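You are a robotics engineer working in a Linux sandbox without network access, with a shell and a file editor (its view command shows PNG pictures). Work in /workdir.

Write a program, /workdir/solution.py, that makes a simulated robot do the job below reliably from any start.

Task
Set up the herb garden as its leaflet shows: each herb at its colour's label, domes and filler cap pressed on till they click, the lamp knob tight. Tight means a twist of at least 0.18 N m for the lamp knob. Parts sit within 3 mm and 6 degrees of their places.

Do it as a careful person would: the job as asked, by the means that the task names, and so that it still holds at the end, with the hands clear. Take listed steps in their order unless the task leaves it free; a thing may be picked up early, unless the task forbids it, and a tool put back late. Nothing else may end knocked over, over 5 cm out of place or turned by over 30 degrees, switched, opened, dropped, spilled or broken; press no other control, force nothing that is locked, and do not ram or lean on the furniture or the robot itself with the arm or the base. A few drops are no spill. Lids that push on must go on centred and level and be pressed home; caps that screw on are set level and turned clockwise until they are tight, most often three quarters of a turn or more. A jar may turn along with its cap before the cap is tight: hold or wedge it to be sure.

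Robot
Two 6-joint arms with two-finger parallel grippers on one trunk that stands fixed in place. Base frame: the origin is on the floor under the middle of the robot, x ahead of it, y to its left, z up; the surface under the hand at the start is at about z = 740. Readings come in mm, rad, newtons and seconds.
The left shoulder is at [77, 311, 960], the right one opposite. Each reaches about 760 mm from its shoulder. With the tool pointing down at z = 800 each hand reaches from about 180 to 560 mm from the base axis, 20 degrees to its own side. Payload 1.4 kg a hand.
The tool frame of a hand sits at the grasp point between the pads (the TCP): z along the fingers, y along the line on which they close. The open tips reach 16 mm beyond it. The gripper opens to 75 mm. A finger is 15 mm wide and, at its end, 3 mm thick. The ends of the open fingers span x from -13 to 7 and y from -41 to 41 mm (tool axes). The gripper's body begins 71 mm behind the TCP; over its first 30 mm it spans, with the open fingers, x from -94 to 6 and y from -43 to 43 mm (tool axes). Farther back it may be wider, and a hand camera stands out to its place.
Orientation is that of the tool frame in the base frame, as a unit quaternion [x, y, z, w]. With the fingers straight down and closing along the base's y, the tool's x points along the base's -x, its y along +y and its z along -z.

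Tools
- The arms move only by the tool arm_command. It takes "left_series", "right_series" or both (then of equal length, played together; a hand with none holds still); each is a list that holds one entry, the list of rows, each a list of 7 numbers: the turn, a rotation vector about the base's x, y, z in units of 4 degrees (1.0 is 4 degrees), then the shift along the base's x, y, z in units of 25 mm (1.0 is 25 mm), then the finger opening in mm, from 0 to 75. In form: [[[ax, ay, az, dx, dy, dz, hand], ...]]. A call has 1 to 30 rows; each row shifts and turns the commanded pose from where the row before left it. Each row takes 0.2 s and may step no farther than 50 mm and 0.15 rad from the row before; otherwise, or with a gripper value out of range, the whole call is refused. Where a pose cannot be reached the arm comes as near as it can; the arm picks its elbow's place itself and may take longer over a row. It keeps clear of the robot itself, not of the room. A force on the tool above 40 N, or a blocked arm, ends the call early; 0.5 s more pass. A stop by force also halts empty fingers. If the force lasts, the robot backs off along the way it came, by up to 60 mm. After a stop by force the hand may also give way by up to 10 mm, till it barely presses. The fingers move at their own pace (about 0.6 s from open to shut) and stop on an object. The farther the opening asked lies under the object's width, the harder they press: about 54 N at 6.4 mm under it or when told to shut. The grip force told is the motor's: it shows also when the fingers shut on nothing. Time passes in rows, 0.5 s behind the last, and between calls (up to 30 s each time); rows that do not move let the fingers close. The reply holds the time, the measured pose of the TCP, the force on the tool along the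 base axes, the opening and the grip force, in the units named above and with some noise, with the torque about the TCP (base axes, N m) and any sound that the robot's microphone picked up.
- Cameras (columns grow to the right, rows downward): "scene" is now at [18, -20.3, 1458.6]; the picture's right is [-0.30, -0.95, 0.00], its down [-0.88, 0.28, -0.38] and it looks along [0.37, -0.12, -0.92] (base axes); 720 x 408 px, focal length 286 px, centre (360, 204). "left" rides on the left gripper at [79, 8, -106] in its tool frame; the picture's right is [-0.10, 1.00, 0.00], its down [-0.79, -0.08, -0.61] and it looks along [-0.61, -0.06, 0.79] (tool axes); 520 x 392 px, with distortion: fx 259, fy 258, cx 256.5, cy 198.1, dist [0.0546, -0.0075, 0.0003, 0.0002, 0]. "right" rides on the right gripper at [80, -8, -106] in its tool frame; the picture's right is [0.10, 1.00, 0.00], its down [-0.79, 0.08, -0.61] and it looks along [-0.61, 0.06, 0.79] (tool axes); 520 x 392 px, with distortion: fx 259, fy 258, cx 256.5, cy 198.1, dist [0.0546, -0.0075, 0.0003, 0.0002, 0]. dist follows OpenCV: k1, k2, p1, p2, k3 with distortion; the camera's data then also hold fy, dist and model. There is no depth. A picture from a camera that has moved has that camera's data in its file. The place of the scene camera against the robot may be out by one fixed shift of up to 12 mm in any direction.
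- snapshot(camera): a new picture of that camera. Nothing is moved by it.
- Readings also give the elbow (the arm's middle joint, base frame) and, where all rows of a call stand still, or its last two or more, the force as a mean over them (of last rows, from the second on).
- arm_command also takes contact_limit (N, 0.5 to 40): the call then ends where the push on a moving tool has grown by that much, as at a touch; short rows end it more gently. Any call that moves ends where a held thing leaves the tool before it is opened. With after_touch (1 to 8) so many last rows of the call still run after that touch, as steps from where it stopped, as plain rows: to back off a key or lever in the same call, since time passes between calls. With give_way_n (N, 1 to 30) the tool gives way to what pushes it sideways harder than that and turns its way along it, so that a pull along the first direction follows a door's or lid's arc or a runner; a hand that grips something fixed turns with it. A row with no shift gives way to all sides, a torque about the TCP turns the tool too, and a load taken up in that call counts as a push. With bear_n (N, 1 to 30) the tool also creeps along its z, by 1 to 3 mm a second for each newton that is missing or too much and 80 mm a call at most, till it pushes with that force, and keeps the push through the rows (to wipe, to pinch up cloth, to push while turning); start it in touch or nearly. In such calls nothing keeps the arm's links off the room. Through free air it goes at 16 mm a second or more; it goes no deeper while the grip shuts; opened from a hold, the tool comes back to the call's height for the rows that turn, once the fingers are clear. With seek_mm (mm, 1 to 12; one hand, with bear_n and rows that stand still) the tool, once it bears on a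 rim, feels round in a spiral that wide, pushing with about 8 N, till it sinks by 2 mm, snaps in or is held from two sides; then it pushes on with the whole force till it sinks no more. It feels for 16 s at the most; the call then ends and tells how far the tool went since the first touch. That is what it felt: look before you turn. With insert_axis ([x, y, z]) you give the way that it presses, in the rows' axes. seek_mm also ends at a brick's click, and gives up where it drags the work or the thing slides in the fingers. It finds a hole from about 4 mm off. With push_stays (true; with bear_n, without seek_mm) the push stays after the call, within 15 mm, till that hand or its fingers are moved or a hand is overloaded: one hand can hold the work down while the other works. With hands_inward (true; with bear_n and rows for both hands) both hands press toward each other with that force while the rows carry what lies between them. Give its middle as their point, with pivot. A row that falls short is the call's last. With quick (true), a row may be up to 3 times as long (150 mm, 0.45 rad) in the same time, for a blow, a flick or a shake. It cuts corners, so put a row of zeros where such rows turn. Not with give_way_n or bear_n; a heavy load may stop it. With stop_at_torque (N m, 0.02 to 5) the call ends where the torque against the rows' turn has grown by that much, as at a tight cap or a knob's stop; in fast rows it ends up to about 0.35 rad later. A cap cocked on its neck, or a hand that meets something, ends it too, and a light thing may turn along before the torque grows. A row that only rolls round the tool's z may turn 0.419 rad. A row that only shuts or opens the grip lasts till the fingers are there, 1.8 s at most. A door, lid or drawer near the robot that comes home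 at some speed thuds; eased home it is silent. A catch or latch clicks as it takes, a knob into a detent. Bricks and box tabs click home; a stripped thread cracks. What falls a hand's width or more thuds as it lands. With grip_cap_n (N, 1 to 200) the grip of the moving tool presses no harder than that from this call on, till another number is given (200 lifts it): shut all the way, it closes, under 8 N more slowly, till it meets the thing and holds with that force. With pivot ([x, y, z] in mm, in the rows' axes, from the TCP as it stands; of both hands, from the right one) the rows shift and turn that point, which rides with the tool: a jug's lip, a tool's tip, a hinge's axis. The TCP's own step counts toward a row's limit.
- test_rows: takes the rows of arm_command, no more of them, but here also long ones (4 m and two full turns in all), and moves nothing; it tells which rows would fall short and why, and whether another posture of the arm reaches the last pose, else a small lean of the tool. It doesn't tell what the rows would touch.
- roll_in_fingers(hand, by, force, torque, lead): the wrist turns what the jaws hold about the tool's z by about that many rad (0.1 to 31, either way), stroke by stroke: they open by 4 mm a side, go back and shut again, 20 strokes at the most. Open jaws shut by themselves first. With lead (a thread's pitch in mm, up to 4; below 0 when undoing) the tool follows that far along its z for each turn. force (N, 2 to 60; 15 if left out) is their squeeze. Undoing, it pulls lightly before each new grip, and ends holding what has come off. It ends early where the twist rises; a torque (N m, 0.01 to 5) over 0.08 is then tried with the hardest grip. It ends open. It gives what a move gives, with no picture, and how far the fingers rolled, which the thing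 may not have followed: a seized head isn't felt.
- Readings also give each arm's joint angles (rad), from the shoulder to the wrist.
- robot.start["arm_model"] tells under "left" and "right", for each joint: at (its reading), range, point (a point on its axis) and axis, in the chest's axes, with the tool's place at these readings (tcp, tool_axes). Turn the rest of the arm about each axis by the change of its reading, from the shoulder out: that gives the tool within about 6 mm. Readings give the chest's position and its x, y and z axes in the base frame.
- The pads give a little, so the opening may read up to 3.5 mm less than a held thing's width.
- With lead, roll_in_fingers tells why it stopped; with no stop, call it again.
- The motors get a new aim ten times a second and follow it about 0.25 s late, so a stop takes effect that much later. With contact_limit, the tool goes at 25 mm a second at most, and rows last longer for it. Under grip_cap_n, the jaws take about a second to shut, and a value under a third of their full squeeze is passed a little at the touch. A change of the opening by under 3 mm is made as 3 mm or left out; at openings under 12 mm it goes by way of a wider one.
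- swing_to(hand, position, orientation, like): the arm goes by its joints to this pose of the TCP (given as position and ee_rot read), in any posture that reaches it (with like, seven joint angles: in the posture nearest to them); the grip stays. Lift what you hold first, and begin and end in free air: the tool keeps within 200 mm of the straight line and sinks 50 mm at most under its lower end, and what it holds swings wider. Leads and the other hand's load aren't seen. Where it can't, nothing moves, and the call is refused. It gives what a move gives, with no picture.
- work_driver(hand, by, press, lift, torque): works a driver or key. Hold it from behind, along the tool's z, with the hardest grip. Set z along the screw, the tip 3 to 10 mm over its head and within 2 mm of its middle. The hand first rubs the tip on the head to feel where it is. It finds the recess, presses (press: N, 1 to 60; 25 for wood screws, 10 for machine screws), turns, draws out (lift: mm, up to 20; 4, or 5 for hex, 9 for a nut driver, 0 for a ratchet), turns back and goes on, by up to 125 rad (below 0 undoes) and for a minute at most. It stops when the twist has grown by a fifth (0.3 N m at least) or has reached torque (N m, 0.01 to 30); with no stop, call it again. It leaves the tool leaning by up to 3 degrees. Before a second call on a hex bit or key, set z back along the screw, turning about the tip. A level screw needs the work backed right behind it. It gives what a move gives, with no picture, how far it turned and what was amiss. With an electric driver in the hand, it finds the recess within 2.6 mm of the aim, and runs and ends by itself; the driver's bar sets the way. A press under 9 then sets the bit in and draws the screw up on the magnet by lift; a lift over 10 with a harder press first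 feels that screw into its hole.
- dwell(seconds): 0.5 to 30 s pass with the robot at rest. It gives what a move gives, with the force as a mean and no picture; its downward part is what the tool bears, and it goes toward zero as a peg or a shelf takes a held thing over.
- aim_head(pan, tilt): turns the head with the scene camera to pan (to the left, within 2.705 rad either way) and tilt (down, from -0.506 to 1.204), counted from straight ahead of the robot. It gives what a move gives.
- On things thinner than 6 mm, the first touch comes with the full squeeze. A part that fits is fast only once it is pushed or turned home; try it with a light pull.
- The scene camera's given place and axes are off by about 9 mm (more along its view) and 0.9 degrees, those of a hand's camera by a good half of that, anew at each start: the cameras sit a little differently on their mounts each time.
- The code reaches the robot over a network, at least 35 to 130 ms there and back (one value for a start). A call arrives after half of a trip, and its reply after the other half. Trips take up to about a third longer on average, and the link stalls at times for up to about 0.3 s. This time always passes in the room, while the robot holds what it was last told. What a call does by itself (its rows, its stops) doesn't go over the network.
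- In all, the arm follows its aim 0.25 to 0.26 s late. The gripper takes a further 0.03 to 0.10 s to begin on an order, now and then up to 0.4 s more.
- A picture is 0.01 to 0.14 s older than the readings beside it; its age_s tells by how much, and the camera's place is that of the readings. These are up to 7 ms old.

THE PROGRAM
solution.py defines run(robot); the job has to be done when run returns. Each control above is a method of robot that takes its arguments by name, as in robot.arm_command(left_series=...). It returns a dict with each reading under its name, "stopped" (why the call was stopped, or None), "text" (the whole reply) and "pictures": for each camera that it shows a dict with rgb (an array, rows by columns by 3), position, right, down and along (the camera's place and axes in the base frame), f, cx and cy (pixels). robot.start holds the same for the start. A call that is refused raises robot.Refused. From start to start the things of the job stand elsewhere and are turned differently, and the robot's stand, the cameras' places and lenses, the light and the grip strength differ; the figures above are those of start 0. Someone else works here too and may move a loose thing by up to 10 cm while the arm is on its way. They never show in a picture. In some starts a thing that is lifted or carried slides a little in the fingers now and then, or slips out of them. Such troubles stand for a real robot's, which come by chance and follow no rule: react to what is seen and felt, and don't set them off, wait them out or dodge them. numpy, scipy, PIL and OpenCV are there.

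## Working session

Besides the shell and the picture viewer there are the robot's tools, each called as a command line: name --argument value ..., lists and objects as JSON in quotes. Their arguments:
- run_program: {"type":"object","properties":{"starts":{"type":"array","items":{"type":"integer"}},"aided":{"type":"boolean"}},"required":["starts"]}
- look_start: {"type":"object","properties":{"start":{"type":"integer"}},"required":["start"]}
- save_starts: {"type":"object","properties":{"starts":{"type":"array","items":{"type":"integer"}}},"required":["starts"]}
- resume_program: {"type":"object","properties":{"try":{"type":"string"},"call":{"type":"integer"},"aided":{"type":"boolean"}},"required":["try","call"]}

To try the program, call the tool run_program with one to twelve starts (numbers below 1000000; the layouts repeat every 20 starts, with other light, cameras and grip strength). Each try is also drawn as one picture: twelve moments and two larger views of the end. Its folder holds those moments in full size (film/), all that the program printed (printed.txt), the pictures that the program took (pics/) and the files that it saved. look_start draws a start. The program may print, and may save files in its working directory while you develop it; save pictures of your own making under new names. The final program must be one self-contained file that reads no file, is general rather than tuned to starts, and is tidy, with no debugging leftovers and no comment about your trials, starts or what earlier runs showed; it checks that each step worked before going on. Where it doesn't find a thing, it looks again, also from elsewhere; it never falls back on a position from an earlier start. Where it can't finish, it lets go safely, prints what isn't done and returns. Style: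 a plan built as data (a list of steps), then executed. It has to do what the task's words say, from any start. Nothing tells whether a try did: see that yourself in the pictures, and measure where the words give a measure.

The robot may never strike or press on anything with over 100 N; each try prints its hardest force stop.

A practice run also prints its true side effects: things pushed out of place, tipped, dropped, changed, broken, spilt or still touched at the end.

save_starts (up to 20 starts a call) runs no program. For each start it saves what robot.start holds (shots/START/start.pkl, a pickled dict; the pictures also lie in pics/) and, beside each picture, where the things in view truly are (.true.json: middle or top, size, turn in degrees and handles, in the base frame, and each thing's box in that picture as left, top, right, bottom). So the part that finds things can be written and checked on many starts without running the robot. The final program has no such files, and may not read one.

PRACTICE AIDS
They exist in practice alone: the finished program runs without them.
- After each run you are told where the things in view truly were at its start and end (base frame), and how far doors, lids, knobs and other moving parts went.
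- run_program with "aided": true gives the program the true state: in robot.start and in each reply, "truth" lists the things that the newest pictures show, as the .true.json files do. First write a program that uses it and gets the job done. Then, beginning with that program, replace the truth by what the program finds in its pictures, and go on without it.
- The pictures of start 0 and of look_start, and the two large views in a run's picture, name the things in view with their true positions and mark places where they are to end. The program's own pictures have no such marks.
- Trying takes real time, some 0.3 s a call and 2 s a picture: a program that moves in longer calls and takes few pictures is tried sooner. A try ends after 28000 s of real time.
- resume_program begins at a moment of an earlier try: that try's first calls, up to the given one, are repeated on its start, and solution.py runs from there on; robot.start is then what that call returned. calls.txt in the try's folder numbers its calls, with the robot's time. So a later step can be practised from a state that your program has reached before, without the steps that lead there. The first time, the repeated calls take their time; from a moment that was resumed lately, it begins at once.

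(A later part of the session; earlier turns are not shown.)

View /workdir/runs/020_start0/film.png

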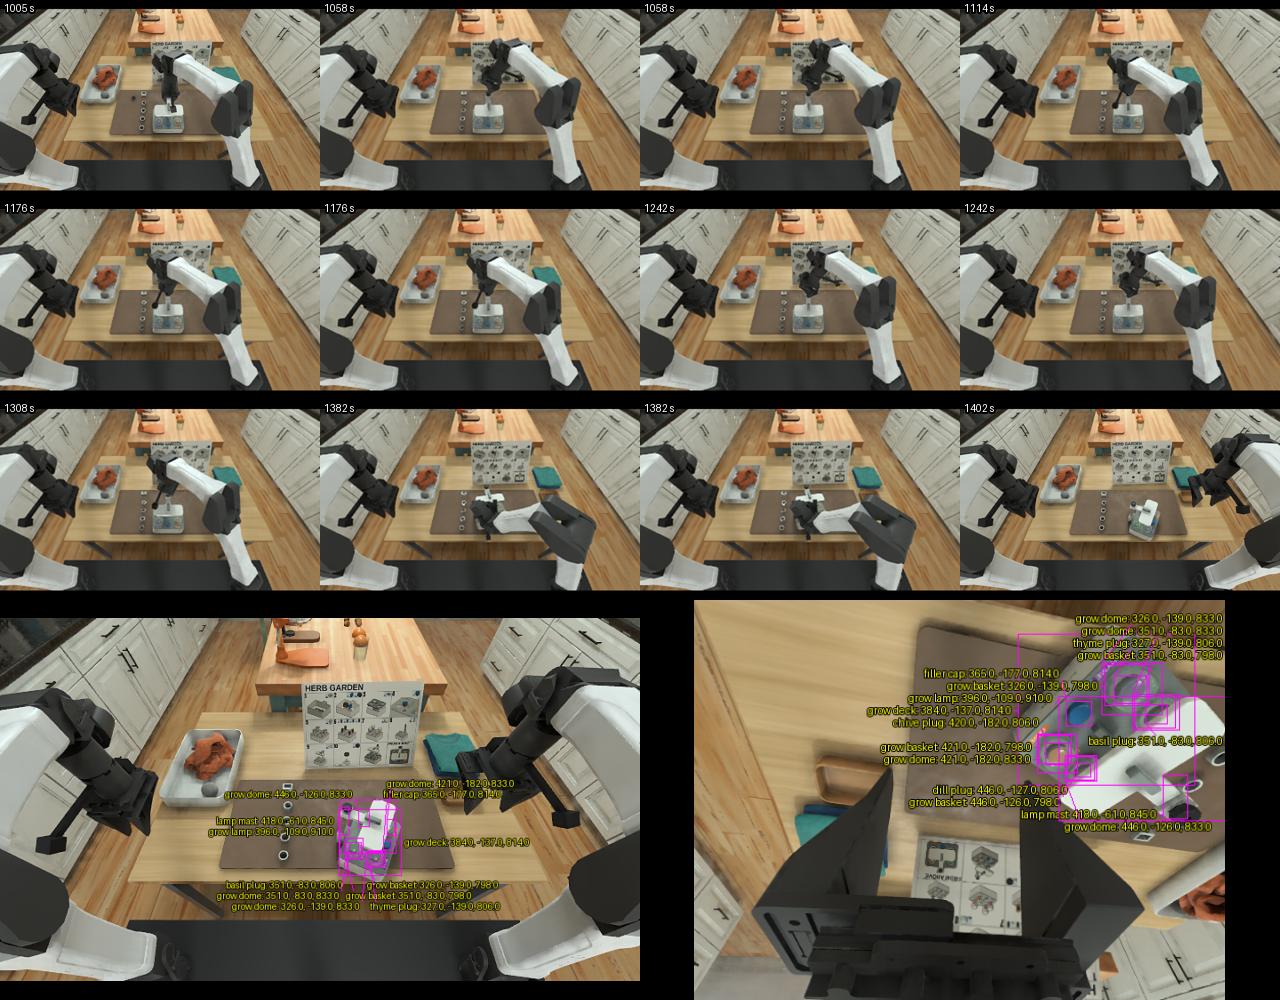

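```bash
cd /workdir; cat src/a_geom.py src/b_kit.py
```

```text
import contextlib
import dataclasses
import functools
import itertools

import cv2
import numpy as np
from scipy.linalg import block_diag
from scipy.ndimage import maximum_filter1d
from scipy.spatial import ConvexHull
from scipy.spatial.transform import Rotation

# ---------------------------------------------------------------- poses (4 x 4, mm)

UP = np.array([0.0, 0.0, 1.0])
TABLE = 745.0                                             # roughly; the pictures tell the rest


def pose(at=(0, 0, 0), turn=None):
    T = np.eye(4)
    T[:3, 3] = at
    if turn is not None:
        T[:3, :3] = turn
    return T


def spin(vector):
    return cv2.Rodrigues(np.asarray(vector, float))[0]


def spin_of(turn):
    return Rotation.from_matrix(turn[:3, :3]).as_rotvec()


def about(axis, degrees):
    return spin(np.eye(3)["xyz".index(axis)] * np.radians(degrees))


def inverse(T):
    return pose(-T[:3, :3].T @ T[:3, 3], T[:3, :3].T)


def carry(T, points):
    return np.asarray(points, float) @ T[:3, :3].T + T[:3, 3]


def nudged(T, step):
    """T shifted by step[:3] and turned about its own origin by step[3:], in the outer axes."""
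    return pose(T[:3, 3] + step[:3], spin(step[3:]) @ T[:3, :3])


def between(A, B):
    """The step that nudges A to B."""
    return np.r_[B[:3, 3] - A[:3, 3], spin_of(B[:3, :3] @ A[:3, :3].T)]


def yaw_of(T):
    return np.degrees(np.arctan2(-T[0, 1], T[1, 1]))


def lean_of(T):
    return np.degrees(np.arccos(np.clip(T[2, 2], -1, 1)))


def raised(T, height):
    return pose(height * UP) @ T


def unit(v):
    return v / (np.linalg.norm(v, axis=-1, keepdims=True) + 1e-12)


# ---------------------------------------------------------------- shapes

MAT, GLASS, SHEEN = (122, 98, 80), (134, 134, 120), (200, 185, 165)


def ring(radius, z, half=(0, 0), at=(0, 0), n=10):
    """The line at `radius` round a rectangle of `half` sides: a circle, a rounded or (n = 0) a sharp rectangle."""
    points = []
    for k, sign in enumerate(np.array([(1, 1), (-1, 1), (-1, -1), (1, -1)])):
        if n == 0:
            points.append(sign * (np.array(half) + radius))
            continue
        for a in (k + np.arange(n + any(half)) / n) * np.pi / 2:
            points.append(sign * half + radius * np.array([np.cos(a), np.sin(a)]))
    return np.c_[np.array(points) + at, np.full(len(points), float(z))]


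def sweep(profile, half=(0, 0), at=(0, 0), n=10, tube=False):
    """A solid from rings (radius, z), listed from the bottom out, up and in again."""
    rings = [ring(r, z, half, at, n) for r, z in profile]
    m, count = len(rings[0]), len(rings)
    faces = []
    for k in range(count if tube else count - 1):
        a, b = k * m, (k + 1) % count * m
        for i in range(m):
            j = (i + 1) % m
            faces += [(a + i, a + j, b + j), (a + i, b + j, b + i)]
    if not tube:
        top = (count - 1) * m
        for i in range(1, m - 1):
            faces += [(0, i + 1, i), (top, top + i, top + i + 1)]
    return np.vstack(rings), np.array(faces)


def block(half, low, high, at=(0, 0)):
    return sweep([(0, low), (0, high)], half, at, 0)


def frame(half, wall, low, high, at=(0, 0)):
    return sweep([(0, low), (wall, low), (wall, high), (0, high)], half, at, 0, True)


def hull(points):
    points = np.array(points, float)
    h = ConvexHull(points, qhull_options="QJ")
    faces = h.simplices.copy()
    a, b, c = points[faces].transpose(1, 0, 2)
    flip = np.sum(np.cross(b - a, c - a) * h.equations[:, :3], 1) < 0
    faces[flip] = faces[flip, ::-1]
    return points, faces


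def patch(line):
    """A flat mark that looks up: a label, or the mouth of a hole."""
    return line + 0.02 * UP, np.array([(0, i, i + 1) for i in range(1, len(line) - 1)])


class Shape:
    """Coloured solids; gives the edges that a camera would see, and what a ray meets."""

    def __init__(self, solids):
        self.clear, self.shiny = solids[0][0] == GLASS, solids[0][0] == SHEEN
        starts = np.cumsum([0] + [len(points) for _, (points, _) in solids])
        self.points = np.vstack([points for _, (points, _) in solids])
        self.faces = np.vstack([faces + start for (_, (_, faces)), start in zip(solids, starts)])
        self.colours = np.vstack([np.tile(colour, (len(faces), 1)) for colour, (_, faces) in solids]).astype(float)
        a, b, c = self.points[self.faces].transpose(1, 0, 2)
        self.normals = unit(np.cross(b - a, c - a))
        sides = {}
        for k, face in enumerate(self.faces.tolist()):
            for i, j in zip(face, face[1:] + face[:1]):
                sides[i, j] = k
        edges = np.array([(i, j, k, sides.get((j, i), k)) for (i, j), k in sides.items() if i < j or (j, i) not in sides])
        bend = np.sum(self.normals[edges[:, 2]] * self.normals[edges[:, 3]], 1)
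        bend[edges[:, 2] == edges[:, 3]] = 0
        edges, self.sharp = edges[bend < 0.99999], bend[bend < 0.99999] < 0.6
        self.ends, self.left, self.right = edges[:, :2], self.normals[edges[:, 2]], self.normals[edges[:, 3]]
        self.middle = (self.points.min(0) + self.points.max(0)) / 2
        self.radius = np.linalg.norm(self.points - self.middle, axis=1).max()

    def outline(self, eye, focal, spacing):
        """Edge numbers and places along them, about `spacing` pixels apart, seen from `eye`."""
        a, b = self.points[self.ends].transpose(1, 0, 2)
        sight = eye - (a + b) / 2
        distance = np.maximum(np.linalg.norm(sight, axis=1), 30)
        left, right = np.sum(self.left * sight, 1) > 0, np.sum(self.right * sight, 1) > 0
        seen = np.flatnonzero((left != right) | (self.sharp & left & right))
        length = np.linalg.norm(np.cross((b - a)[seen], unit(sight[seen])), axis=1) * focal / distance[seen]
        total = np.r_[0, np.cumsum(length)]
        marks = np.arange(spacing / 2, total[-1], spacing)
        k = np.searchsorted(total, marks) - 1
        return seen[k], (marks - total[k]) / length[k]

    @functools.lru_cache(maxsize=None)
    def skin(self, spacing):
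        """Points all over the faces, about so far apart."""
        found = []
        for a, b, c in self.points[self.faces]:
            n = int(np.linalg.norm([b - a, c - b, a - c], axis=1).max() / spacing * 2) + 1
            i, j = np.nonzero(np.add.outer(range(n + 1), range(n + 1)) <= n)
            found.append(a + np.outer(i / n, b - a) + np.outer(j / n, c - a))
        found = np.vstack([self.points] + found)
        return found[np.unique(np.round(found / spacing), axis=0, return_index=True)[1]]

    def cast(self, eye, rays):
        """For unit rays from `eye`: the numbers of those that meet a face, how far off, and which face."""
        towards = self.middle - eye
        near = np.flatnonzero(towards @ towards - np.maximum(rays @ towards, 0) ** 2 < self.radius ** 2)
        front = np.flatnonzero(np.sum((self.points[self.faces[:, 0]] - eye) * self.normals, 1) < 0)
        if not len(near) or not len(front):
            return near[:0], near[:0], near[:0]
        a, b, c = (self.points[self.faces[front]] - eye).transpose(1, 0, 2)
        u, v, w = (rays[near] @ np.cross(p, q).T for p, q in ((b, a), (c, b), (a, c)))
        i, j = np.nonzero((u >= 0) & (v >= 0) & (w >= 0))
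        return near[i], np.sum(a * np.cross(c, b), 1)[j] / (u[i, j] + v[i, j] + w[i, j] + 1e-9), front[j]


class Ground(Shape):
    """The mat: its rim is a landmark, and it hides nothing."""

    def outline(self, eye, focal, spacing):
        return super().outline(eye, focal, 2.5 * spacing)

    def cast(self, eye, rays):
        return np.zeros((3, 0), int)


def cast(things, eye, rays):
    """Distance, shaded colour and number (-1: none) of the first thing on each ray; things are (shape, pose)."""
    depth, colour, owner = np.full(len(rays), 1e4), np.tile(np.array(MAT, float), (len(rays), 1)), np.full(len(rays), -1)
    for k, (shape, T) in enumerate(things):
        i, far, face = shape.cast(carry(inverse(T), eye), rays @ T[:3, :3])
        order = np.argsort(-far)
        order = order[far[order] < depth[i[order]]]
        i, face = i[order], face[order]
        depth[i], owner[i] = far[order], k
        colour[i] = shape.colours[face] * (1 - (0.15 if shape.clear else 0.38) * (1 - shape.normals[face] @ T[2, :3]))[:, None]
    return depth, colour, owner


# ---------------------------------------------------------------- pictures

def hues(colour):
    """Log brightness, redness and yellowness."""
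    red, green, blue = np.moveaxis(np.maximum(np.asarray(colour, np.float32)[..., :3], 0), -1, 0)
    total = red + green + blue + 60
    return np.stack([np.log(total), (red - green) / total, (green - blue) / total], -1)


def kinship(seen, expected):
    """From 1 for hues that the same stuff shows in some light, to 0."""
    miss, vivid = (seen - expected) ** 2, 0.022 + 0.3 * np.linalg.norm(expected[..., 1:], axis=-1)
    return np.exp(-0.5 * (miss[..., 0] / 0.3 ** 2 + (miss[..., 1] + miss[..., 2]) / vivid ** 2))


class Picture:
    """tone holds the colours, balanced on the mat, and as a fourth channel the green tint of clear plastic."""

    def __init__(self, data):
        self.rgb = np.asarray(data["rgb"])
        self.height, self.width = self.rgb.shape[:2]
        self.focal = np.array([data["f"], data.get("fy", data["f"])], float)
        self.centre = np.array([data["cx"], data["cy"]], float) - 0.5 * ("dist" not in data)
        self.dist = np.array(data.get("dist", np.zeros(5)), float)
        axes = np.array([data["right"], data["down"], data["along"]], float).T
        self.told = pose(data["position"], Rotation.from_matrix(axes).as_matrix())
        self.pose = self.told
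        tone = cv2.GaussianBlur(self.rgb.astype(np.float32), (0, 0), 0.6)
        grid = np.mgrid[4:self.width:6, 4:self.height:6].reshape(2, -1).T
        x, y, _ = self.on_level(grid, TABLE).T
        colours = tone[grid[:, 1], grid[:, 0]][(np.abs(x - 480) < 200) & (np.abs(y) < 360)]
        mat = np.array(MAT) * (0.97, 1.04, 1.08)
        for width in (0.03, 0.02, 0.015, 0.015):
            weight = np.exp(-0.5 * np.sum(((hues(colours) - hues(mat)) / [10 * width, width, width]) ** 2, 1))
            mat = (weight @ colours + 10 * mat) / (weight.sum() + 10)
        tone *= MAT / mat
        tint = cv2.GaussianBlur(np.clip(-2000 * hues(tone)[..., 1], -160, 10), (0, 0), 1.2)
        self.tone = np.dstack([tone, tint])

    def blurred(self, sigma):
        return cv2.GaussianBlur(self.tone, (0, 0), max(sigma, 0.1))

    def pixels(self, local):
        """Pixels of points given in the camera's frame."""
        flat = local[..., :2] / np.maximum(local[..., 2:], 1e-3)
        r2 = np.minimum(np.sum(flat ** 2, -1, keepdims=True), 3)
        k1, k2, p1, p2, k3 = self.dist
        x, y = flat[..., :1], flat[..., 1:]
        skew = np.concatenate([2 * p1 * x * y + p2 * (r2 + 2 * x * x), p1 * (r2 + 2 * y * y) + 2 * p2 * x * y], -1)
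        return (flat * (1 + r2 * (k1 + r2 * (k2 + r2 * k3))) + skew) * self.focal + self.centre

    def project(self, points):
        return self.pixels(carry(inverse(self.pose), points))

    def rays(self, pixels):
        K = np.array([[self.focal[0], 0, self.centre[0]], [0, self.focal[1], self.centre[1]], [0, 0, 1]])
        flat = cv2.undistortPoints(np.asarray(pixels, float).reshape(-1, 1, 2), K, self.dist)[:, 0]
        return unit(np.c_[flat, np.ones(len(flat))] @ self.pose[:3, :3].T)

    def on_level(self, pixels, z):
        rays, eye = self.rays(pixels), self.pose[:3, 3]
        return eye + rays * ((z - eye[2]) / np.minimum(rays[:, 2:], -1e-3))

    def inside(self, pixels, border=3):
        return np.all((pixels > border) & (pixels < [self.width - 1 - border, self.height - 1 - border]), -1)

    def sample(self, pixels, image=None):
        pixels = np.asarray(pixels, np.float32)
        grid = pixels.reshape(len(pixels), -1, 2)
        image = self.tone if image is None else image
        out = np.vstack([cv2.remap(image, g[..., 0], g[..., 1], cv2.INTER_LINEAR, borderMode=cv2.BORDER_REPLICATE)
                         for g in np.array_split(grid, len(grid) // 30000 + 1)])
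        return out.reshape(pixels.shape[:-1] + image.shape[2:])

    def edges(self, pixels, normals, contrast, reach, floor=2.0):
        """For each point the offset of the likeliest edge along its normal, and that edge's weight (0: none)."""
        steps = np.arange(-reach - 1, reach + 1.01, 0.5)
        line = pixels[:, None] + steps[:, None] * normals[:, None]
        side = 1.2 * normals[:, None, ::-1] * [1, -1]
        colour = (self.sample(line - side) + self.sample(line) + self.sample(line + side)) / 3
        change = colour[:, 2:] - colour[:, :-2]
        known = np.linalg.norm(contrast, axis=1, keepdims=True) > 12
        slope = np.where(known, np.einsum("nkc,nc->nk", change, unit(contrast)), np.linalg.norm(change[..., :3], axis=2)) / 3 ** 0.5
        before, at, after, steps = slope[:, :-2], slope[:, 1:-1], slope[:, 2:], steps[2:-2]
        peak = (at >= before) & (at > after) & (at > floor)
        merit = peak * np.sqrt(np.abs(at)) * np.exp(-0.5 * (steps / (0.6 * reach)) ** 2)
        row, k = np.arange(len(pixels)), merit.argmax(1)
        before, at, after = before[row, k], at[row, k], after[row, k]
        offset = steps[k] + 0.25 * (after - before) / np.maximum(2 * at - before - after, 1e-6)
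        found = peak[row, k]
        return np.where(found, offset, 0), found * np.where(known[:, 0], 1, 0.3) * at ** 2 / (at ** 2 + (2.5 * floor) ** 2)
from a_geom import *

# ---------------------------------------------------------------- the kit (mm; origins at the middle of the foot, x to the back)

WHITE, PALE, GREY, BLACK = (245, 236, 225), (180, 172, 160), (153, 153, 143), (66, 63, 60)
STEEL, RUBBER, HOLE = (170, 165, 155), (48, 48, 48), (60, 49, 40)
BLUE, FOAM, SOIL = (80, 135, 182), (42, 102, 152), (50, 34, 22)
HERBS = {"basil": (80, 150, 68), "dill": (234, 185, 57), "thyme": (144, 91, 163), "chive": (234, 126, 59)}
HOLES = [(36, -52), (36, 52), (-26, -52), (-26, 52)]
LABELS = [(5.2, -52.2), (5.2, 52.2), (-58.4, -52.2), (-58.4, 52.2)]
FILLER, SOCKET, PUMP_POCKET, FILTER_POCKET = (-44, 0), (85, 0), (0, 22), (0, -24)
TANK, RIM, FLOOR, DECK_TOP = (68.1, 88.2), 58, 6, 12


def slab(half, corner, profile, at=(0, 0), n=5):
    return sweep([(corner + out, z) for out, z in profile], np.subtract(half, corner), at, n)


def handle(half, x, low, high):
    return slab(half, 2.5, [(0, low), (0, high - 2.5), (-0.7, high - 0.7), (-2.4, high)], (x, 0), 2)


def deck_solids(herbs=()):
    return ([(GREY, slab(TANK, 16, [(0, 7), (0, DECK_TOP)])), (GREY, handle((18.4, 5), 7, DECK_TOP, 29)),
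             (HOLE, patch(ring(10.2, DECK_TOP, at=FILLER)))] + [(HOLE, patch(ring(16.6, DECK_TOP, at=at))) for at in HOLES]
            + [(HERBS[herb], patch(ring(0, DECK_TOP, (4.1, 18), at, 0))) for herb, at in zip(herbs, LABELS)])


class Kind:
    """A sort of part. folds: how many ways round it looks the same (0: round); tips: the height at which the fingertips
    hold it; widths: its width between them, by the tool's yaw on it; squeeze: the grip that it takes (N)."""

    def __init__(self, solids, count=1, folds=0, tips=None, widths=None, squeeze=None, hold=0, shape=Shape):
        self.solids, self.shape, self.count, self.folds = solids, shape(solids), count, folds
        self.tips, self.widths, self.squeeze, self.hold = tips, widths, squeeze, hold
        self.height = self.shape.points[:, 2].max()


KIT = {
    "tank": Kind([(WHITE, slab(TANK, 16, [(0, 0), (0, RIM), (-4, RIM), (-4, FLOOR)])), (WHITE, frame((7.2, 12.5), 6.3, 20, 56, SOCKET)),
                  (PALE, patch(ring(12, FLOOR, np.subtract(TANK, 16), n=5))),
                  (GREY, frame((15, 21), 4, FLOOR, 16, PUMP_POCKET)), (GREY, frame((17.8, 7.9), 3, FLOOR, 17.7, FILTER_POCKET))],
                 folds=1, tips=36, widths={90: 4}, squeeze=50, hold=-66),
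    "deck": Kind(deck_solids(), folds=1, tips=15, widths={0: 10}, squeeze=50, hold=3),
    "lamp": Kind([(WHITE, slab((32, 75), 14, [(-1.5, 0), (0, 1.5), (0, 10.1), (-1.5, 11.6)])), (GREY, handle((20.6, 5.8), 13.3, 11.6, 26.8)),
                  (WHITE, block((20.4, 13), 0, 10.7, (52.4, 0))), (WHITE, frame((5.5, 8.2), 6.8, 0, 18.3, SOCKET))],
                 folds=1, tips=14.5, widths={0: 11.6}, squeeze=50, hold=13.7),
    "mast": Kind([(SHEEN, slab((6.9, 11.9), 1.2, [(0, 0), (0, 135.5)], n=1)), (BLACK, block((5.4, 8.2), 135.5, 153.7)),
                  (STEEL, sweep([(2.7, 153.7), (2.7, 168)], n=4))], folds=2, tips=100, widths={0: 24, 90: 14}, squeeze=35),
    "pump": Kind([(BLACK, block((14, 19.8), 0, 31.2)), (GREY, sweep([(4.5, 31.2), (4.5, 44)], n=5))],
                 folds=2, tips=16, widths={0: 40, 90: 28}, squeeze=25),
    "filter": Kind([(FOAM, block((17, 7), 0, 34))], folds=2, tips=18, widths={0: 14, 90: 34}, squeeze=25),
    "basket": Kind([(WHITE, sweep([(12.1, 0), (16.7, 38), (20.6, 38), (20.6, 45.8), (19.6, 47.6), (14.4, 47.6), (13.2, 46), (9.5, 4)]))],
                   count=4, tips=41, widths={0: 41}, squeeze=10),
    **{herb: Kind([(SOIL, sweep([(9.2, 0), (12.3, 36), (12.4, 50.2)])), (colour, sweep([(12.5, 50.2), (12.5, 56)]))],
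                  tips=47, widths={0: 25}, squeeze=6) for herb, colour in HERBS.items()},
    "cap": Kind([(BLUE, sweep([(13, 8), (13, 18.8), (11.5, 20.5)])), (RUBBER, sweep([(9, 0), (9, 8)]))], tips=11, widths={0: 26}, squeeze=15),
    "knob": Kind([(BLACK, sweep([(7.7, 0), (7.7, 5), (12.2, 5), (12.2, 16)])), ((5, 5, 5), patch(ring(3, 16, n=5)))],
                 tips=5.5, widths={0: 24.5}, squeeze=25),
    "dome": Kind([(GLASS, sweep([(22.9, 0), (22.2, 23), (20.4, 28), (13.3, 33.8), (1, 35.8)]))],
                 count=4, tips=12, widths={0: 47}, squeeze=8),
    "holder": Kind([(STEEL, sweep([(11.2, 0), (14.6, 0), (14.6, 14), (11.2, 14)], tube=True))], count=0),
    "stand": Kind([(STEEL, frame((7.8, 12.9), 4, 0, 17.8))], count=0, folds=2),
    "mat": Kind([(MAT, slab((169.5, 349.5), 19.5, [(0, -9), (0, 0)]))], count=0, folds=2, shape=Ground),
}
STANDS_IN = {"mast": "stand", **{herb: "holder" for herb in HERBS}}
MAST_IN_STAND = Shape(KIT["mast"].solids + KIT["stand"].solids)
TANK_IN_SHADE = Shape(KIT["tank"].solids[:2] + [(HOLE, patch(ring(16, RIM, np.subtract(TANK, 16), n=5)))])


class Thing:
    """Something in the room. host is what it has been built onto."""

    def __init__(self, name, T, shape=None):
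        self.name, self.kind, self.pose = name, KIT.get(name), T
        self.shape = shape or self.kind.shape
        self.host = None

    @property
    def middle(self):
        return carry(self.pose, self.shape.middle)

    def covers(self, other):
        """Whether the other's middle lies over this thing's ground plan."""
        plan = carry(self.pose, self.shape.points)[:, :2].astype(np.float32)
        return cv2.pointPolygonTest(cv2.convexHull(plan), other.middle[:2].tolist(), True) > -6


# ---------------------------------------------------------------- the hand (tool frame)

# Cuts through a finger: z, then x of its edges near to and far from the camera, then y of its inner and outer face.
FINGER = np.array([(-63.3, 8.6, -89.7, 3.1, 22.6), (-54.2, 7.7, -67.8, 2.7, 22.7), (-31, 6.1, -48.5, 2.3, 14.9),
                   (-12.2, 6.1, -30.7, 0.7, 7), (15.7, 5.1, -7.6, 0, 2.6)])
TIP = np.array([-1.5, 0, 15.7])


def finger(side, pad=0.0):
    cuts = FINGER + pad * np.array([0.5, 1, -1, -1, 1])
    points = np.array([[(near, inner, z), (near, outer, z), (far, outer, z), (far, inner, z)] for z, near, far, inner, outer in cuts])
    faces = sweep([(0, z) for z in cuts[:, 0]], (1, 1), n=0)[1]
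    return Shape([(RUBBER, (points.reshape(-1, 3) * [1, side, 1], faces[:, ::side]))])


FINGERS = {side: finger(side) for side in (1, -1)}
SCREENS = {side: finger(side, 1.0) for side in (1, -1)}
BODY = Shape([(RUBBER, block((53, 50), -101, -60, (-43, 0))), (RUBBER, block((45, 42), -190, -101, (-44, 0)))])
CAMERA = Shape([(RUBBER, hull([(x + dx, y, z + dz) for x, z, r in ((82, -109, 17), (5, -170, 10))
                               for dx in (-r, r) for dz in (-r, r) for y in (-r - 8, r + 8)]))])


def hand_parts(tool, width):
    """What of a hand hides things from its camera."""
    return [Thing("finger", tool @ pose((0, side * width / 2, 0)), SCREENS[side]) for side in (1, -1)] + [Thing("hand", tool, BODY)]


def hand_points(width):
    """Points all over a hand that is open so wide."""
    return np.vstack([FINGERS[side].skin(5) + (0, side * width / 2, 0) for side in (1, -1)] + [BODY.skin(12), CAMERA.skin(10)])
```

```bash
cd /workdir; cat src/c_chain.py src/d_sight.py src/e_arm.py
```

```text
from a_geom import *

# ---------------------------------------------------------------- kinematics

DOWN = np.diag([-1.0, 1.0, -1.0])


def pointing(yaw, tilt):
    """The tool turned by yaw about the vertical, its fingers leaning away from the camera by tilt."""
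    return about("z", yaw) @ about("y", -tilt) @ DOWN


class Chain:
    """One arm's joints. Joint angles and poses may come in stacks."""

    def __init__(self, start, side):
        model = start["arm_model"][side]
        chest = pose(start["chest position"], Rotation.from_matrix(np.transpose(start["chest axes"])).as_matrix())
        self.real = real = np.linalg.norm(model["axis"], axis=1) > 0.5
        self.rest = np.array(model["at"])[real]
        self.low, self.high = np.array(model["range"])[real].T
        self.points = carry(chest, model["point"])[real]
        self.axes = unit(np.array(model["axis"])[real]) @ chest[:3, :3].T
        self.tool = chest @ pose(model["tcp"], Rotation.from_matrix(np.transpose(model["tool_axes"])).as_matrix())
        self.twists = np.zeros((6, 4, 4))
        self.twists[:, :3, :3] = np.cross(np.eye(3), self.axes[:, None])
        self.twists[:, :3, 3] = np.cross(self.points, self.axes)

    def forward(self, q):
        """The tool's pose, and how it shifts and turns with each joint."""
        turn = (q - self.rest)[..., None, None]
        links = np.eye(4) + np.sin(turn) * self.twists + (1 - np.cos(turn)) * (self.twists @ self.twists)
        for k in range(1, 6):
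            links[..., k, :, :] = links[..., k - 1, :, :] @ links[..., k, :, :]
        T = links[..., 5, :, :] @ self.tool
        axes = np.einsum("...kij,kj->...ki", links[..., :3, :3], self.axes)
        points = np.einsum("...kij,kj->...ki", links[..., :3, :3], self.points) + links[..., :3, 3]
        return T, np.concatenate([np.cross(axes, T[..., None, :3, 3] - points), axes], -1).swapaxes(-1, -2)

    def solve(self, T, q, rounds=30):
        """Joint angles near q for the pose T, and by how many mm they miss it."""
        q = np.broadcast_to(q, T.shape[:-2] + (6,)).copy()
        scale = np.array([1, 1, 1, 200, 200, 200])
        for _ in range(rounds):
            now, J = self.forward(q)
            turn = Rotation.from_matrix(T[..., :3, :3] @ now[..., :3, :3].swapaxes(-1, -2)).as_rotvec()
            miss = np.concatenate([T[..., :3, 3] - now[..., :3, 3], turn], -1) * scale
            if np.abs(miss).max() < 0.003:
                break
            J = J * scale[:, None]
            step = np.linalg.solve(J.swapaxes(-1, -2) @ J + 60 * np.eye(6), J.swapaxes(-1, -2) @ miss[..., None])[..., 0]
            q = np.clip(q + step / np.maximum(1, np.abs(step).max(-1, keepdims=True) / 0.4), self.low, self.high)
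        return q, np.linalg.norm(miss, axis=-1)
from b_kit import *

# ---------------------------------------------------------------- fitting outlines to a picture


def loose(shift, rise, lean, yaw):
    """How far a pose may be out: mm along the table and upright, degrees about a level and the upright axis."""
    return np.diag(np.r_[shift, shift, rise, np.radians([lean, lean, yaw])])


class Outline:
    """The edges of some things that a picture should show; screens only hide them. Once the things are nearly
    placed, the colours of bare metal and of the background are taken from the picture.
    A row holds: the thing's number, a point and its edge's direction, the contrast across it, and which way is outward."""

    def __init__(self, picture, things, screens=(), placed=False):
        self.picture, self.things = picture, things
        eye, parts = picture.pose[:3, 3], []
        for k, thing in enumerate(things):
            edge, along = thing.shape.outline(carry(inverse(thing.pose), eye), picture.focal[0], 2.5)
            a, b = thing.shape.points[thing.shape.ends[edge]].transpose(1, 0, 2)
            parts.append(np.c_[np.full(len(edge), k), a + (b - a) * along[:, None], unit(b - a), np.zeros((len(edge), 5))])
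        self.rows = np.vstack(parts)
        local = carry(inverse(picture.pose), self.lines()[0])
        self.rows = self.rows[picture.inside(picture.pixels(local)) & (np.abs(local[:, :2]).max(1) < 1.5 * local[:, 2] - 20)]
        if not len(self.rows):
            return
        points, pixels, normals = self.lines()
        rays = picture.rays(np.r_[pixels + 0.5 * normals, pixels - 0.5 * normals])
        solid = [(thing.shape, thing.pose) for thing in [*things, *screens]]
        depth, colour, owner = (a.reshape((2, -1) + a.shape[1:]) for a in cast(solid, eye, rays))
        if placed:
            beyond = picture.sample(np.stack([pixels + 3.5 * normals, pixels - 3.5 * normals]))
            unknown = np.array([shape.shiny for shape, _ in solid] + [True])[owner]
            colour = np.where(unknown[..., None], beyond[..., :3], colour)
        glass = np.array([shape.clear for shape, _ in solid] + [False])[owner]
        self.rows[:, 7:10] = (colour[0] - colour[1]) * ~glass.any(0)[:, None]
        self.rows[:, 10] = 60.0 * (1 * glass[0] - glass[1]) * (owner.min(0) < 0)
        self.rows[:, 11] = (1 * (owner[1] == self.owner) - (owner[0] == self.owner)) * (0.5 + glass.any(0))
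        clear = depth.min(0) > np.linalg.norm(points - eye, axis=1) - 3
        screened = np.any((owner >= len(things)) & (depth < np.linalg.norm(points - eye, axis=1) + 3), 0)
        self.rows = self.rows[clear & ~screened & (np.linalg.norm(self.rows[:, 7:11], axis=1) > 12)]

    @property
    def owner(self):
        return self.rows[:, 0].astype(int)

    def lines(self):
        """Where the samples are now: in space, in the picture, and the normals of their edges there."""
        T = np.array([thing.pose for thing in self.things])[self.owner]
        points = np.einsum("nij,nj->ni", T[:, :3, :3], self.rows[:, 1:4]) + T[:, :3, 3]
        pixels = self.picture.project(points)
        ahead = self.picture.project(points + 0.1 * np.einsum("nij,nj->ni", T[:, :3, :3], self.rows[:, 4:7]))
        return points, pixels, unit(ahead - pixels)[:, ::-1] * [1, -1]

    def measure(self, reach):
        """Per sample: its place, how it moves across its edge with a shift in space, the edge's offset and weight."""
        points, pixels, normals = self.lines()
        slope = np.stack([np.sum((self.picture.project(points + 0.01 * e) - pixels) * normals, 1) for e in np.eye(3)], 1) / 0.01
        return (points, slope, *self.picture.edges(pixels, normals, self.rows[:, 7:11], reach))

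    def agreement(self):
        """Per thing: the share of its samples that lie on an edge, and their number."""
        if not len(self.rows):
            return {thing: (0.0, 0) for thing in self.things}
        offset, weight = self.measure(2)[2:]
        strength = np.minimum(np.linalg.norm(self.rows[:, 7:11], axis=1), 80)
        hit = (np.abs(offset) < 1.1) * np.minimum(weight / np.minimum(strength / 130, 0.5), 1)
        good, total, count = (np.bincount(self.owner, w, len(self.things)) for w in (hit * strength, strength, None))
        return {thing: (good[k] / max(total[k], 1), count[k]) for k, thing in enumerate(self.things)}

    def shift(self, reach, rolls=(0,), among=None):
        """The shift (pixels) and the roll of the picture (degrees) that lay the samples best on edges."""
        pixels, normals = self.lines()[1:] if len(self.rows) else (np.zeros((0, 2)),) * 2
        use = np.flatnonzero([among is None or self.things[k] in among for k in self.owner])
        use = use[::len(use) // 300 + 1]
        if len(use) < 12:
            return np.zeros(2), 0
        steps = np.arange(-reach, reach + 0.1, 2.0)
        grid = np.stack(np.meshgrid(steps, steps), -1).reshape(-1, 2)
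        soft, across, centre, merits = self.picture.blurred(1.2), 2 * normals[use, None], self.picture.centre, []
        for roll in rolls:
            at = ((pixels[use] - centre) @ about("z", roll)[:2, :2] + centre)[:, None] + grid
            change = self.picture.sample(at + across, soft) - self.picture.sample(at - across, soft)
            merit = np.tanh(np.einsum("nkc,nc->nk", change, unit(self.rows[use, 7:11])) / 25).mean(0)
            merits.append(merit - 0.06 * np.sum(grid ** 2, 1) / reach ** 2)
        roll, place = np.unravel_index(np.argmax(merits), np.shape(merits))
        return grid[place], rolls[roll]


def move(group, change):
    for member in group:
        member.pose = change @ member.pose


def fit(outlines, freedoms, reaches):
    """Lays the outlines on their pictures' edges. A freedom is (things and pictures that move as one, how far they may).
    Each thing may also look a little swollen or shrunk."""
    outlines = [outline for outline in outlines if len(outline.rows)]
    swell = block_diag(*[outline.rows[:, 11:] * np.eye(len(outline.things))[outline.owner] for outline in outlines])
    swell = swell[:, swell.any(0)]
    moved = np.zeros(6 * len(freedoms) + swell.shape[1])
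    for reach in reaches if outlines else ():
        centres = [getattr(group[0], "middle", group[0].pose[:3, 3]) for group, _ in freedoms]
        blocks = []
        for outline in outlines:
            points, slope, offset, weight = outline.measure(reach)
            columns = [offset[:, None], weight[:, None]]
            for (group, spread), centre in zip(freedoms, centres):
                sign = np.array([thing in group for thing in outline.things], float)[outline.owner] - (outline.picture in group)
                columns.append(sign[:, None] * np.c_[slope, np.cross(points - centre, slope)] @ spread)
            blocks.append(np.hstack(columns))
        table = np.c_[np.vstack(blocks), swell]
        offset, weight, J, step = table[:, 0], table[:, 1], table[:, 2:], np.zeros(len(moved))
        for _ in range(5):
            trust = weight / (1 + ((offset - J @ step) / (0.3 * reach)) ** 2)
            step = np.linalg.solve(J.T @ (J * trust[:, None]) + 1.5 * np.eye(len(moved)), J.T @ (trust * offset) - 1.5 * moved)
        step = step[:6 * len(freedoms)]
        moved[:len(step)] += step
        for (group, spread), centre, own in zip(freedoms, centres, step.reshape(-1, 6)):
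            move(group, nudged(pose(centre), spread @ own) @ pose(-centre))


# ---------------------------------------------------------------- searching a picture

@functools.lru_cache(maxsize=None)
def template(shape, azimuth, elevation):
    """Points on a shape and just outside its outline as seen from that side (degrees), the shape's hues there,
    and what each point counts for when it shows that hue."""
    right, up, back = (about("z", azimuth + 90) @ about("x", 90 - elevation)).T
    flat = (shape.points - shape.middle) @ np.c_[right, up]
    low, high = flat.min(0), flat.max(0)
    margin = 3 + 0.1 * (high - low).min()
    counts = np.round(np.sqrt(260 * (high - low + 2 * margin) / (high - low + 2 * margin)[::-1])).astype(int)
    u, v = np.meshgrid(*map(np.linspace, low - margin, high + margin, counts))
    board = shape.middle + u.reshape(-1, 1) * right + v.reshape(-1, 1) * up
    eye = shape.middle + 600 * back
    rays = unit(board - eye)
    depth, colour, owner = cast([(shape, np.eye(4))], eye, rays)
    on = owner == 0
    distance = np.linalg.norm(board[~on, None] - board[on], axis=2)
    rim = np.abs(distance.min(1) - margin) < 0.6 * margin
    shades = hues(np.r_[colour[on], colour[on][distance[rim].argmin(1)]])
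    worth = 1.05 - kinship(hues(MAT), shades)
    worth[:on.sum()] /= worth[:on.sum()].sum()
    worth[on.sum():] /= -worth[on.sum():].sum() / 0.8
    return np.r_[(eye + rays * depth[:, None])[on], board[~on][rim]], shades, worth


def likeness(picture, shape, poses, blur):
    """How well the picture's colours show the shape at each of these poses (1 at best)."""
    view = unit(np.einsum("nji,nj->ni", poses[:, :3, :3], picture.pose[:3, 3] - poses[:, :3, 3]) - shape.middle)
    sides = np.round(np.degrees(np.c_[np.arctan2(view[:, 1], view[:, 0]) / 20, np.arcsin(view[:, 2]) / 12])).astype(int)
    local, soft, score = inverse(picture.pose) @ poses, hues(picture.blurred(blur)), np.zeros(len(poses))
    for side in np.unique(sides, axis=0):
        use = np.flatnonzero(np.all(sides == side, 1))
        points, shades, worth = template(shape, 20 * side[0], 12 * side[1])
        pixels = picture.pixels((points @ local[use, :3, :3].swapaxes(1, 2) + local[use, None, :3, 3]).astype(np.float32))
        score[use] = np.where(picture.inside(pixels, 0), kinship(picture.sample(pixels, soft), shades), 0.3) @ worth
    return score


def search(picture, shape, folds, stance, low, high, wanted):
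    """The likeliest poses of a shape that rests in `stance` somewhere between the corners low and high."""
    girth = np.ptp(carry(stance, shape.points)[:, :2], axis=0).min()
    step, turn = 2 + min(girth / 5, 12), np.radians(min(30, 1500 / shape.radius))
    eye = picture.pose[:3, 3]
    yaws = np.arange(0, 2 * np.pi / folds, turn) if folds else [0]
    grid = np.stack(np.meshgrid(np.arange(low[0], high[0], step), np.arange(low[1], high[1], step), yaws), -1).reshape(-1, 3)

    def poses(places):
        T = np.tile(np.eye(4), (len(places), 1, 1))
        yaw = places[:, 2] if folds else np.arctan2(eye[1] - places[:, 1], eye[0] - places[:, 0])
        T[:, :2, 3], T[:, :3, :3] = places[:, :2], Rotation.from_rotvec(yaw[:, None] * UP).as_matrix()
        return T @ stance

    middles = carry(inverse(picture.pose), (poses(grid) @ np.r_[shape.middle, 1])[:, :3])
    seen = picture.inside(picture.pixels(middles)) & (np.abs(middles[:, :2]).max(1) < 1.5 * middles[:, 2] - 30)
    if not seen.any():
        return []
    grid, scale = grid[seen], picture.focal[0] / np.median(middles[seen, 2])
    best = []
    for place in grid[np.argsort(-likeness(picture, shape, poses(grid), 0.15 * step * scale))[:2000]]:
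        if len(best) < 2 * wanted + 6 and all(np.hypot(*(place - other)[:2]) > 1.5 * step or abs(place[2] - other[2]) > 1.5 * turn for other in best):
            best.append(place)
    best = np.array(best)
    pattern = np.stack(np.meshgrid([0, -step, step], [0, -step, step], [0, -turn, turn] if folds else [0]), -1).reshape(-1, 3)
    for size in (0.6, 0.4, 0.25, 0.12):
        near = best[:, None] + size * pattern
        score = likeness(picture, shape, poses(near.reshape(-1, 3)), 0).reshape(len(best), -1)
        best = near[np.arange(len(best)), score.argmax(1)]
    return sorted(zip(score.max(1), poses(best)), key=lambda found: -found[0])
from c_chain import *

# ---------------------------------------------------------------- moving a soft arm

STIFFNESS = np.array([80.0, 80, 80, 10, 10, 10])          # N m per rad
SLACK = np.array([3.5, 10, 6, 5, 4.5, 4.5]) / 1000        # rad by which friction makes a joint trail its aim


class Trouble(Exception):
    """A step did not go as it should."""


class Stopped(Trouble):
    """The robot ended a move early."""


class Arm:
    """Poses are true ones: what the joints read, plus the error that the hand's camera last showed."""

    def __init__(self, robot, side):
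        self.robot, self.side, self.sign = robot, side, 1 if side == "left" else -1
        self.chain = Chain(robot.start, side)
        self.error, self.way, self.lead = np.zeros(6), np.zeros(6, int), np.outer([0, 1, -1], SLACK)
        self.read(robot.start)
        self.aim, self.looked, self.opening = self.pose, self.pose, 75
        self.mount = inverse(self.pose) @ Picture(robot.start["pictures"][side]).told
        self.held = self.grasp = None
        self.heard = ""

    def read(self, reply):
        self.q = np.array(reply[self.side + "_joint angles"])[self.chain.real]
        self.width, self.force = reply[self.side + "_grip_width"], np.array(reply[self.side + "_contact_force"])
        self.torque = np.array(reply[self.side + "_ft_torque"])

    @property
    def pose(self):
        return nudged(self.chain.forward(self.q)[0], self.error)

    def correct(self, true_pose):
        self.error = between(self.chain.forward(self.q)[0], true_pose)
        self.looked = true_pose

    def as_read(self, poses):
        poses = np.array(poses)
        poses[..., :3, 3] -= self.error[:3]
        poses[..., :3, :3] = spin(-self.error[3:]) @ poses[..., :3, :3]
        return poses

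    def reaches(self, poses, spare=0):
        """Which of these poses are in reach, with so many mm to spare."""
        poses = self.as_read(poses)
        poses[..., :2, 3] += spare * unit(poses[..., :2, 3] - self.chain.points[0, :2])
        q, miss = self.chain.solve(poses, self.chain.rest)
        return (miss < 0.5) & np.all((q > self.chain.low + 0.005 * spare) & (q < self.chain.high - 0.005 * spare), -1)

    def leaning(self, poses):
        """The poses, leant back toward the shoulder as far as it takes to reach them."""
        leans = np.radians(np.arange(0, 36, 3))
        axes = [np.cross(np.r_[unit(T[:2, 3] - self.chain.points[0, :2]), 0], UP) for T in poses]
        tries = np.array([[nudged(T, np.r_[0, 0, 0, lean * axis]) for lean in leans] for T, axis in zip(poses, axes)])
        least = self.reaches(tries.reshape(-1, 4, 4), 4).reshape(len(poses), -1).argmax(1)
        eased = np.max(least - np.abs(np.subtract.outer(range(len(poses)), range(len(poses)))), 1)
        return list(tries[np.arange(len(poses)), eased])

    def play(self, aims, rest=1, **options):
        """Commands these poses one after the other."""
        rows = []
        for aim in aims:
            step = between(self.aim, aim)
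            n = int(max(np.linalg.norm(step[:3]) / 48, np.linalg.norm(step[3:]) / 0.145)) + 1
            rows += [[*(np.degrees(step[3:]) / 4 / n).tolist(), *(step[:3] / 25 / n).tolist(), float(self.opening)]] * n
            self.aim = aim
        rows += [[0.0] * 6 + [float(self.opening)]] * rest
        for first in range(0, len(rows), 30):
            reply = self.robot.arm_command(**{self.side + "_series": [rows[first:first + 30]]}, **options)
            self.read(reply)
            self.heard += reply["text"]
            if self.held:
                self.held.pose = self.pose @ self.grasp
            if reply["stopped"]:
                self.aim = self.chain.forward(self.q + self.lead[self.way, range(6)])[0]
                raise Stopped(f"the {self.side} arm stopped: {reply['stopped']}")

    def follow(self, poses, loads=None, rest=1, **options):
        """One pose a row, each joint led by its friction; loads are what the tool is to exert (N, N m)."""
        path, miss = self.chain.solve(self.as_read(poses), self.q)
        if miss.max() > 3:
            raise Trouble(f"the {self.side} arm does not reach")
        aims, turning = [], self.q.copy()
        for k, q in enumerate(path):
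            ahead = path[min(k + 1, len(path) - 1)] - turning
            moves = np.abs(ahead) > 0.0008
            self.way, turning = np.where(moves, np.sign(ahead), self.way).astype(int), np.where(moves, q, turning)
            aims.append(q + self.lead[self.way, range(6)])
            if loads is not None:
                aims[-1] += (loads[k] * np.repeat([0.001, 1], 3)) @ self.chain.forward(path[k])[1] / STIFFNESS
        self.play(self.chain.forward(np.array(aims))[0], rest, **options)
        return path[-1] - self.q

    def line(self, goal, pace):
        """Poses on the straight way to the goal, at most `pace` mm apart, easing in at the end."""
        start = self.pose
        step = between(start, goal)
        n = int(max(np.linalg.norm(step[:3]), 250 * np.linalg.norm(step[3:])) / pace * 1.4) + 1
        return [nudged(start, step * (1 - (1 - k / n) ** 1.4)) for k in range(1, n + 1)]

    def glide(self, poses):
        """Follows poses through free air, and learns from where the joints come to rest."""
        short = np.clip(self.follow(poses), -0.012, 0.012)
        self.lead[1:] += np.where(self.way == [[1], [-1]], 0.6, 0.3) * short
        middle, half = self.lead[1:].mean(0), np.clip((self.lead[1] - self.lead[-1]) / 2, 0.5 * SLACK, 2.2 * SLACK)
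        self.lead = middle + np.outer([0, 1, -1], half)

    def settle(self, goal, within, pace=12, point=(0, 0, 0), tries=3):
        """Goes to the goal, till the given point of the tool is within so many mm of its place."""
        for _ in range(tries):
            miss = carry(self.pose, point) - carry(goal, point)
            if np.hypot(*miss[:2]) < within and abs(miss[2]) < 0.6 + within and np.linalg.norm(between(self.pose, goal)[3:]) < 0.01 + 0.01 * within:
                break
            self.glide(self.line(goal, pace))

    def fingers(self, opening, squeeze=None):
        self.opening = opening
        self.play([], 2, **({"grip_cap_n": squeeze} if squeeze else {}))
```

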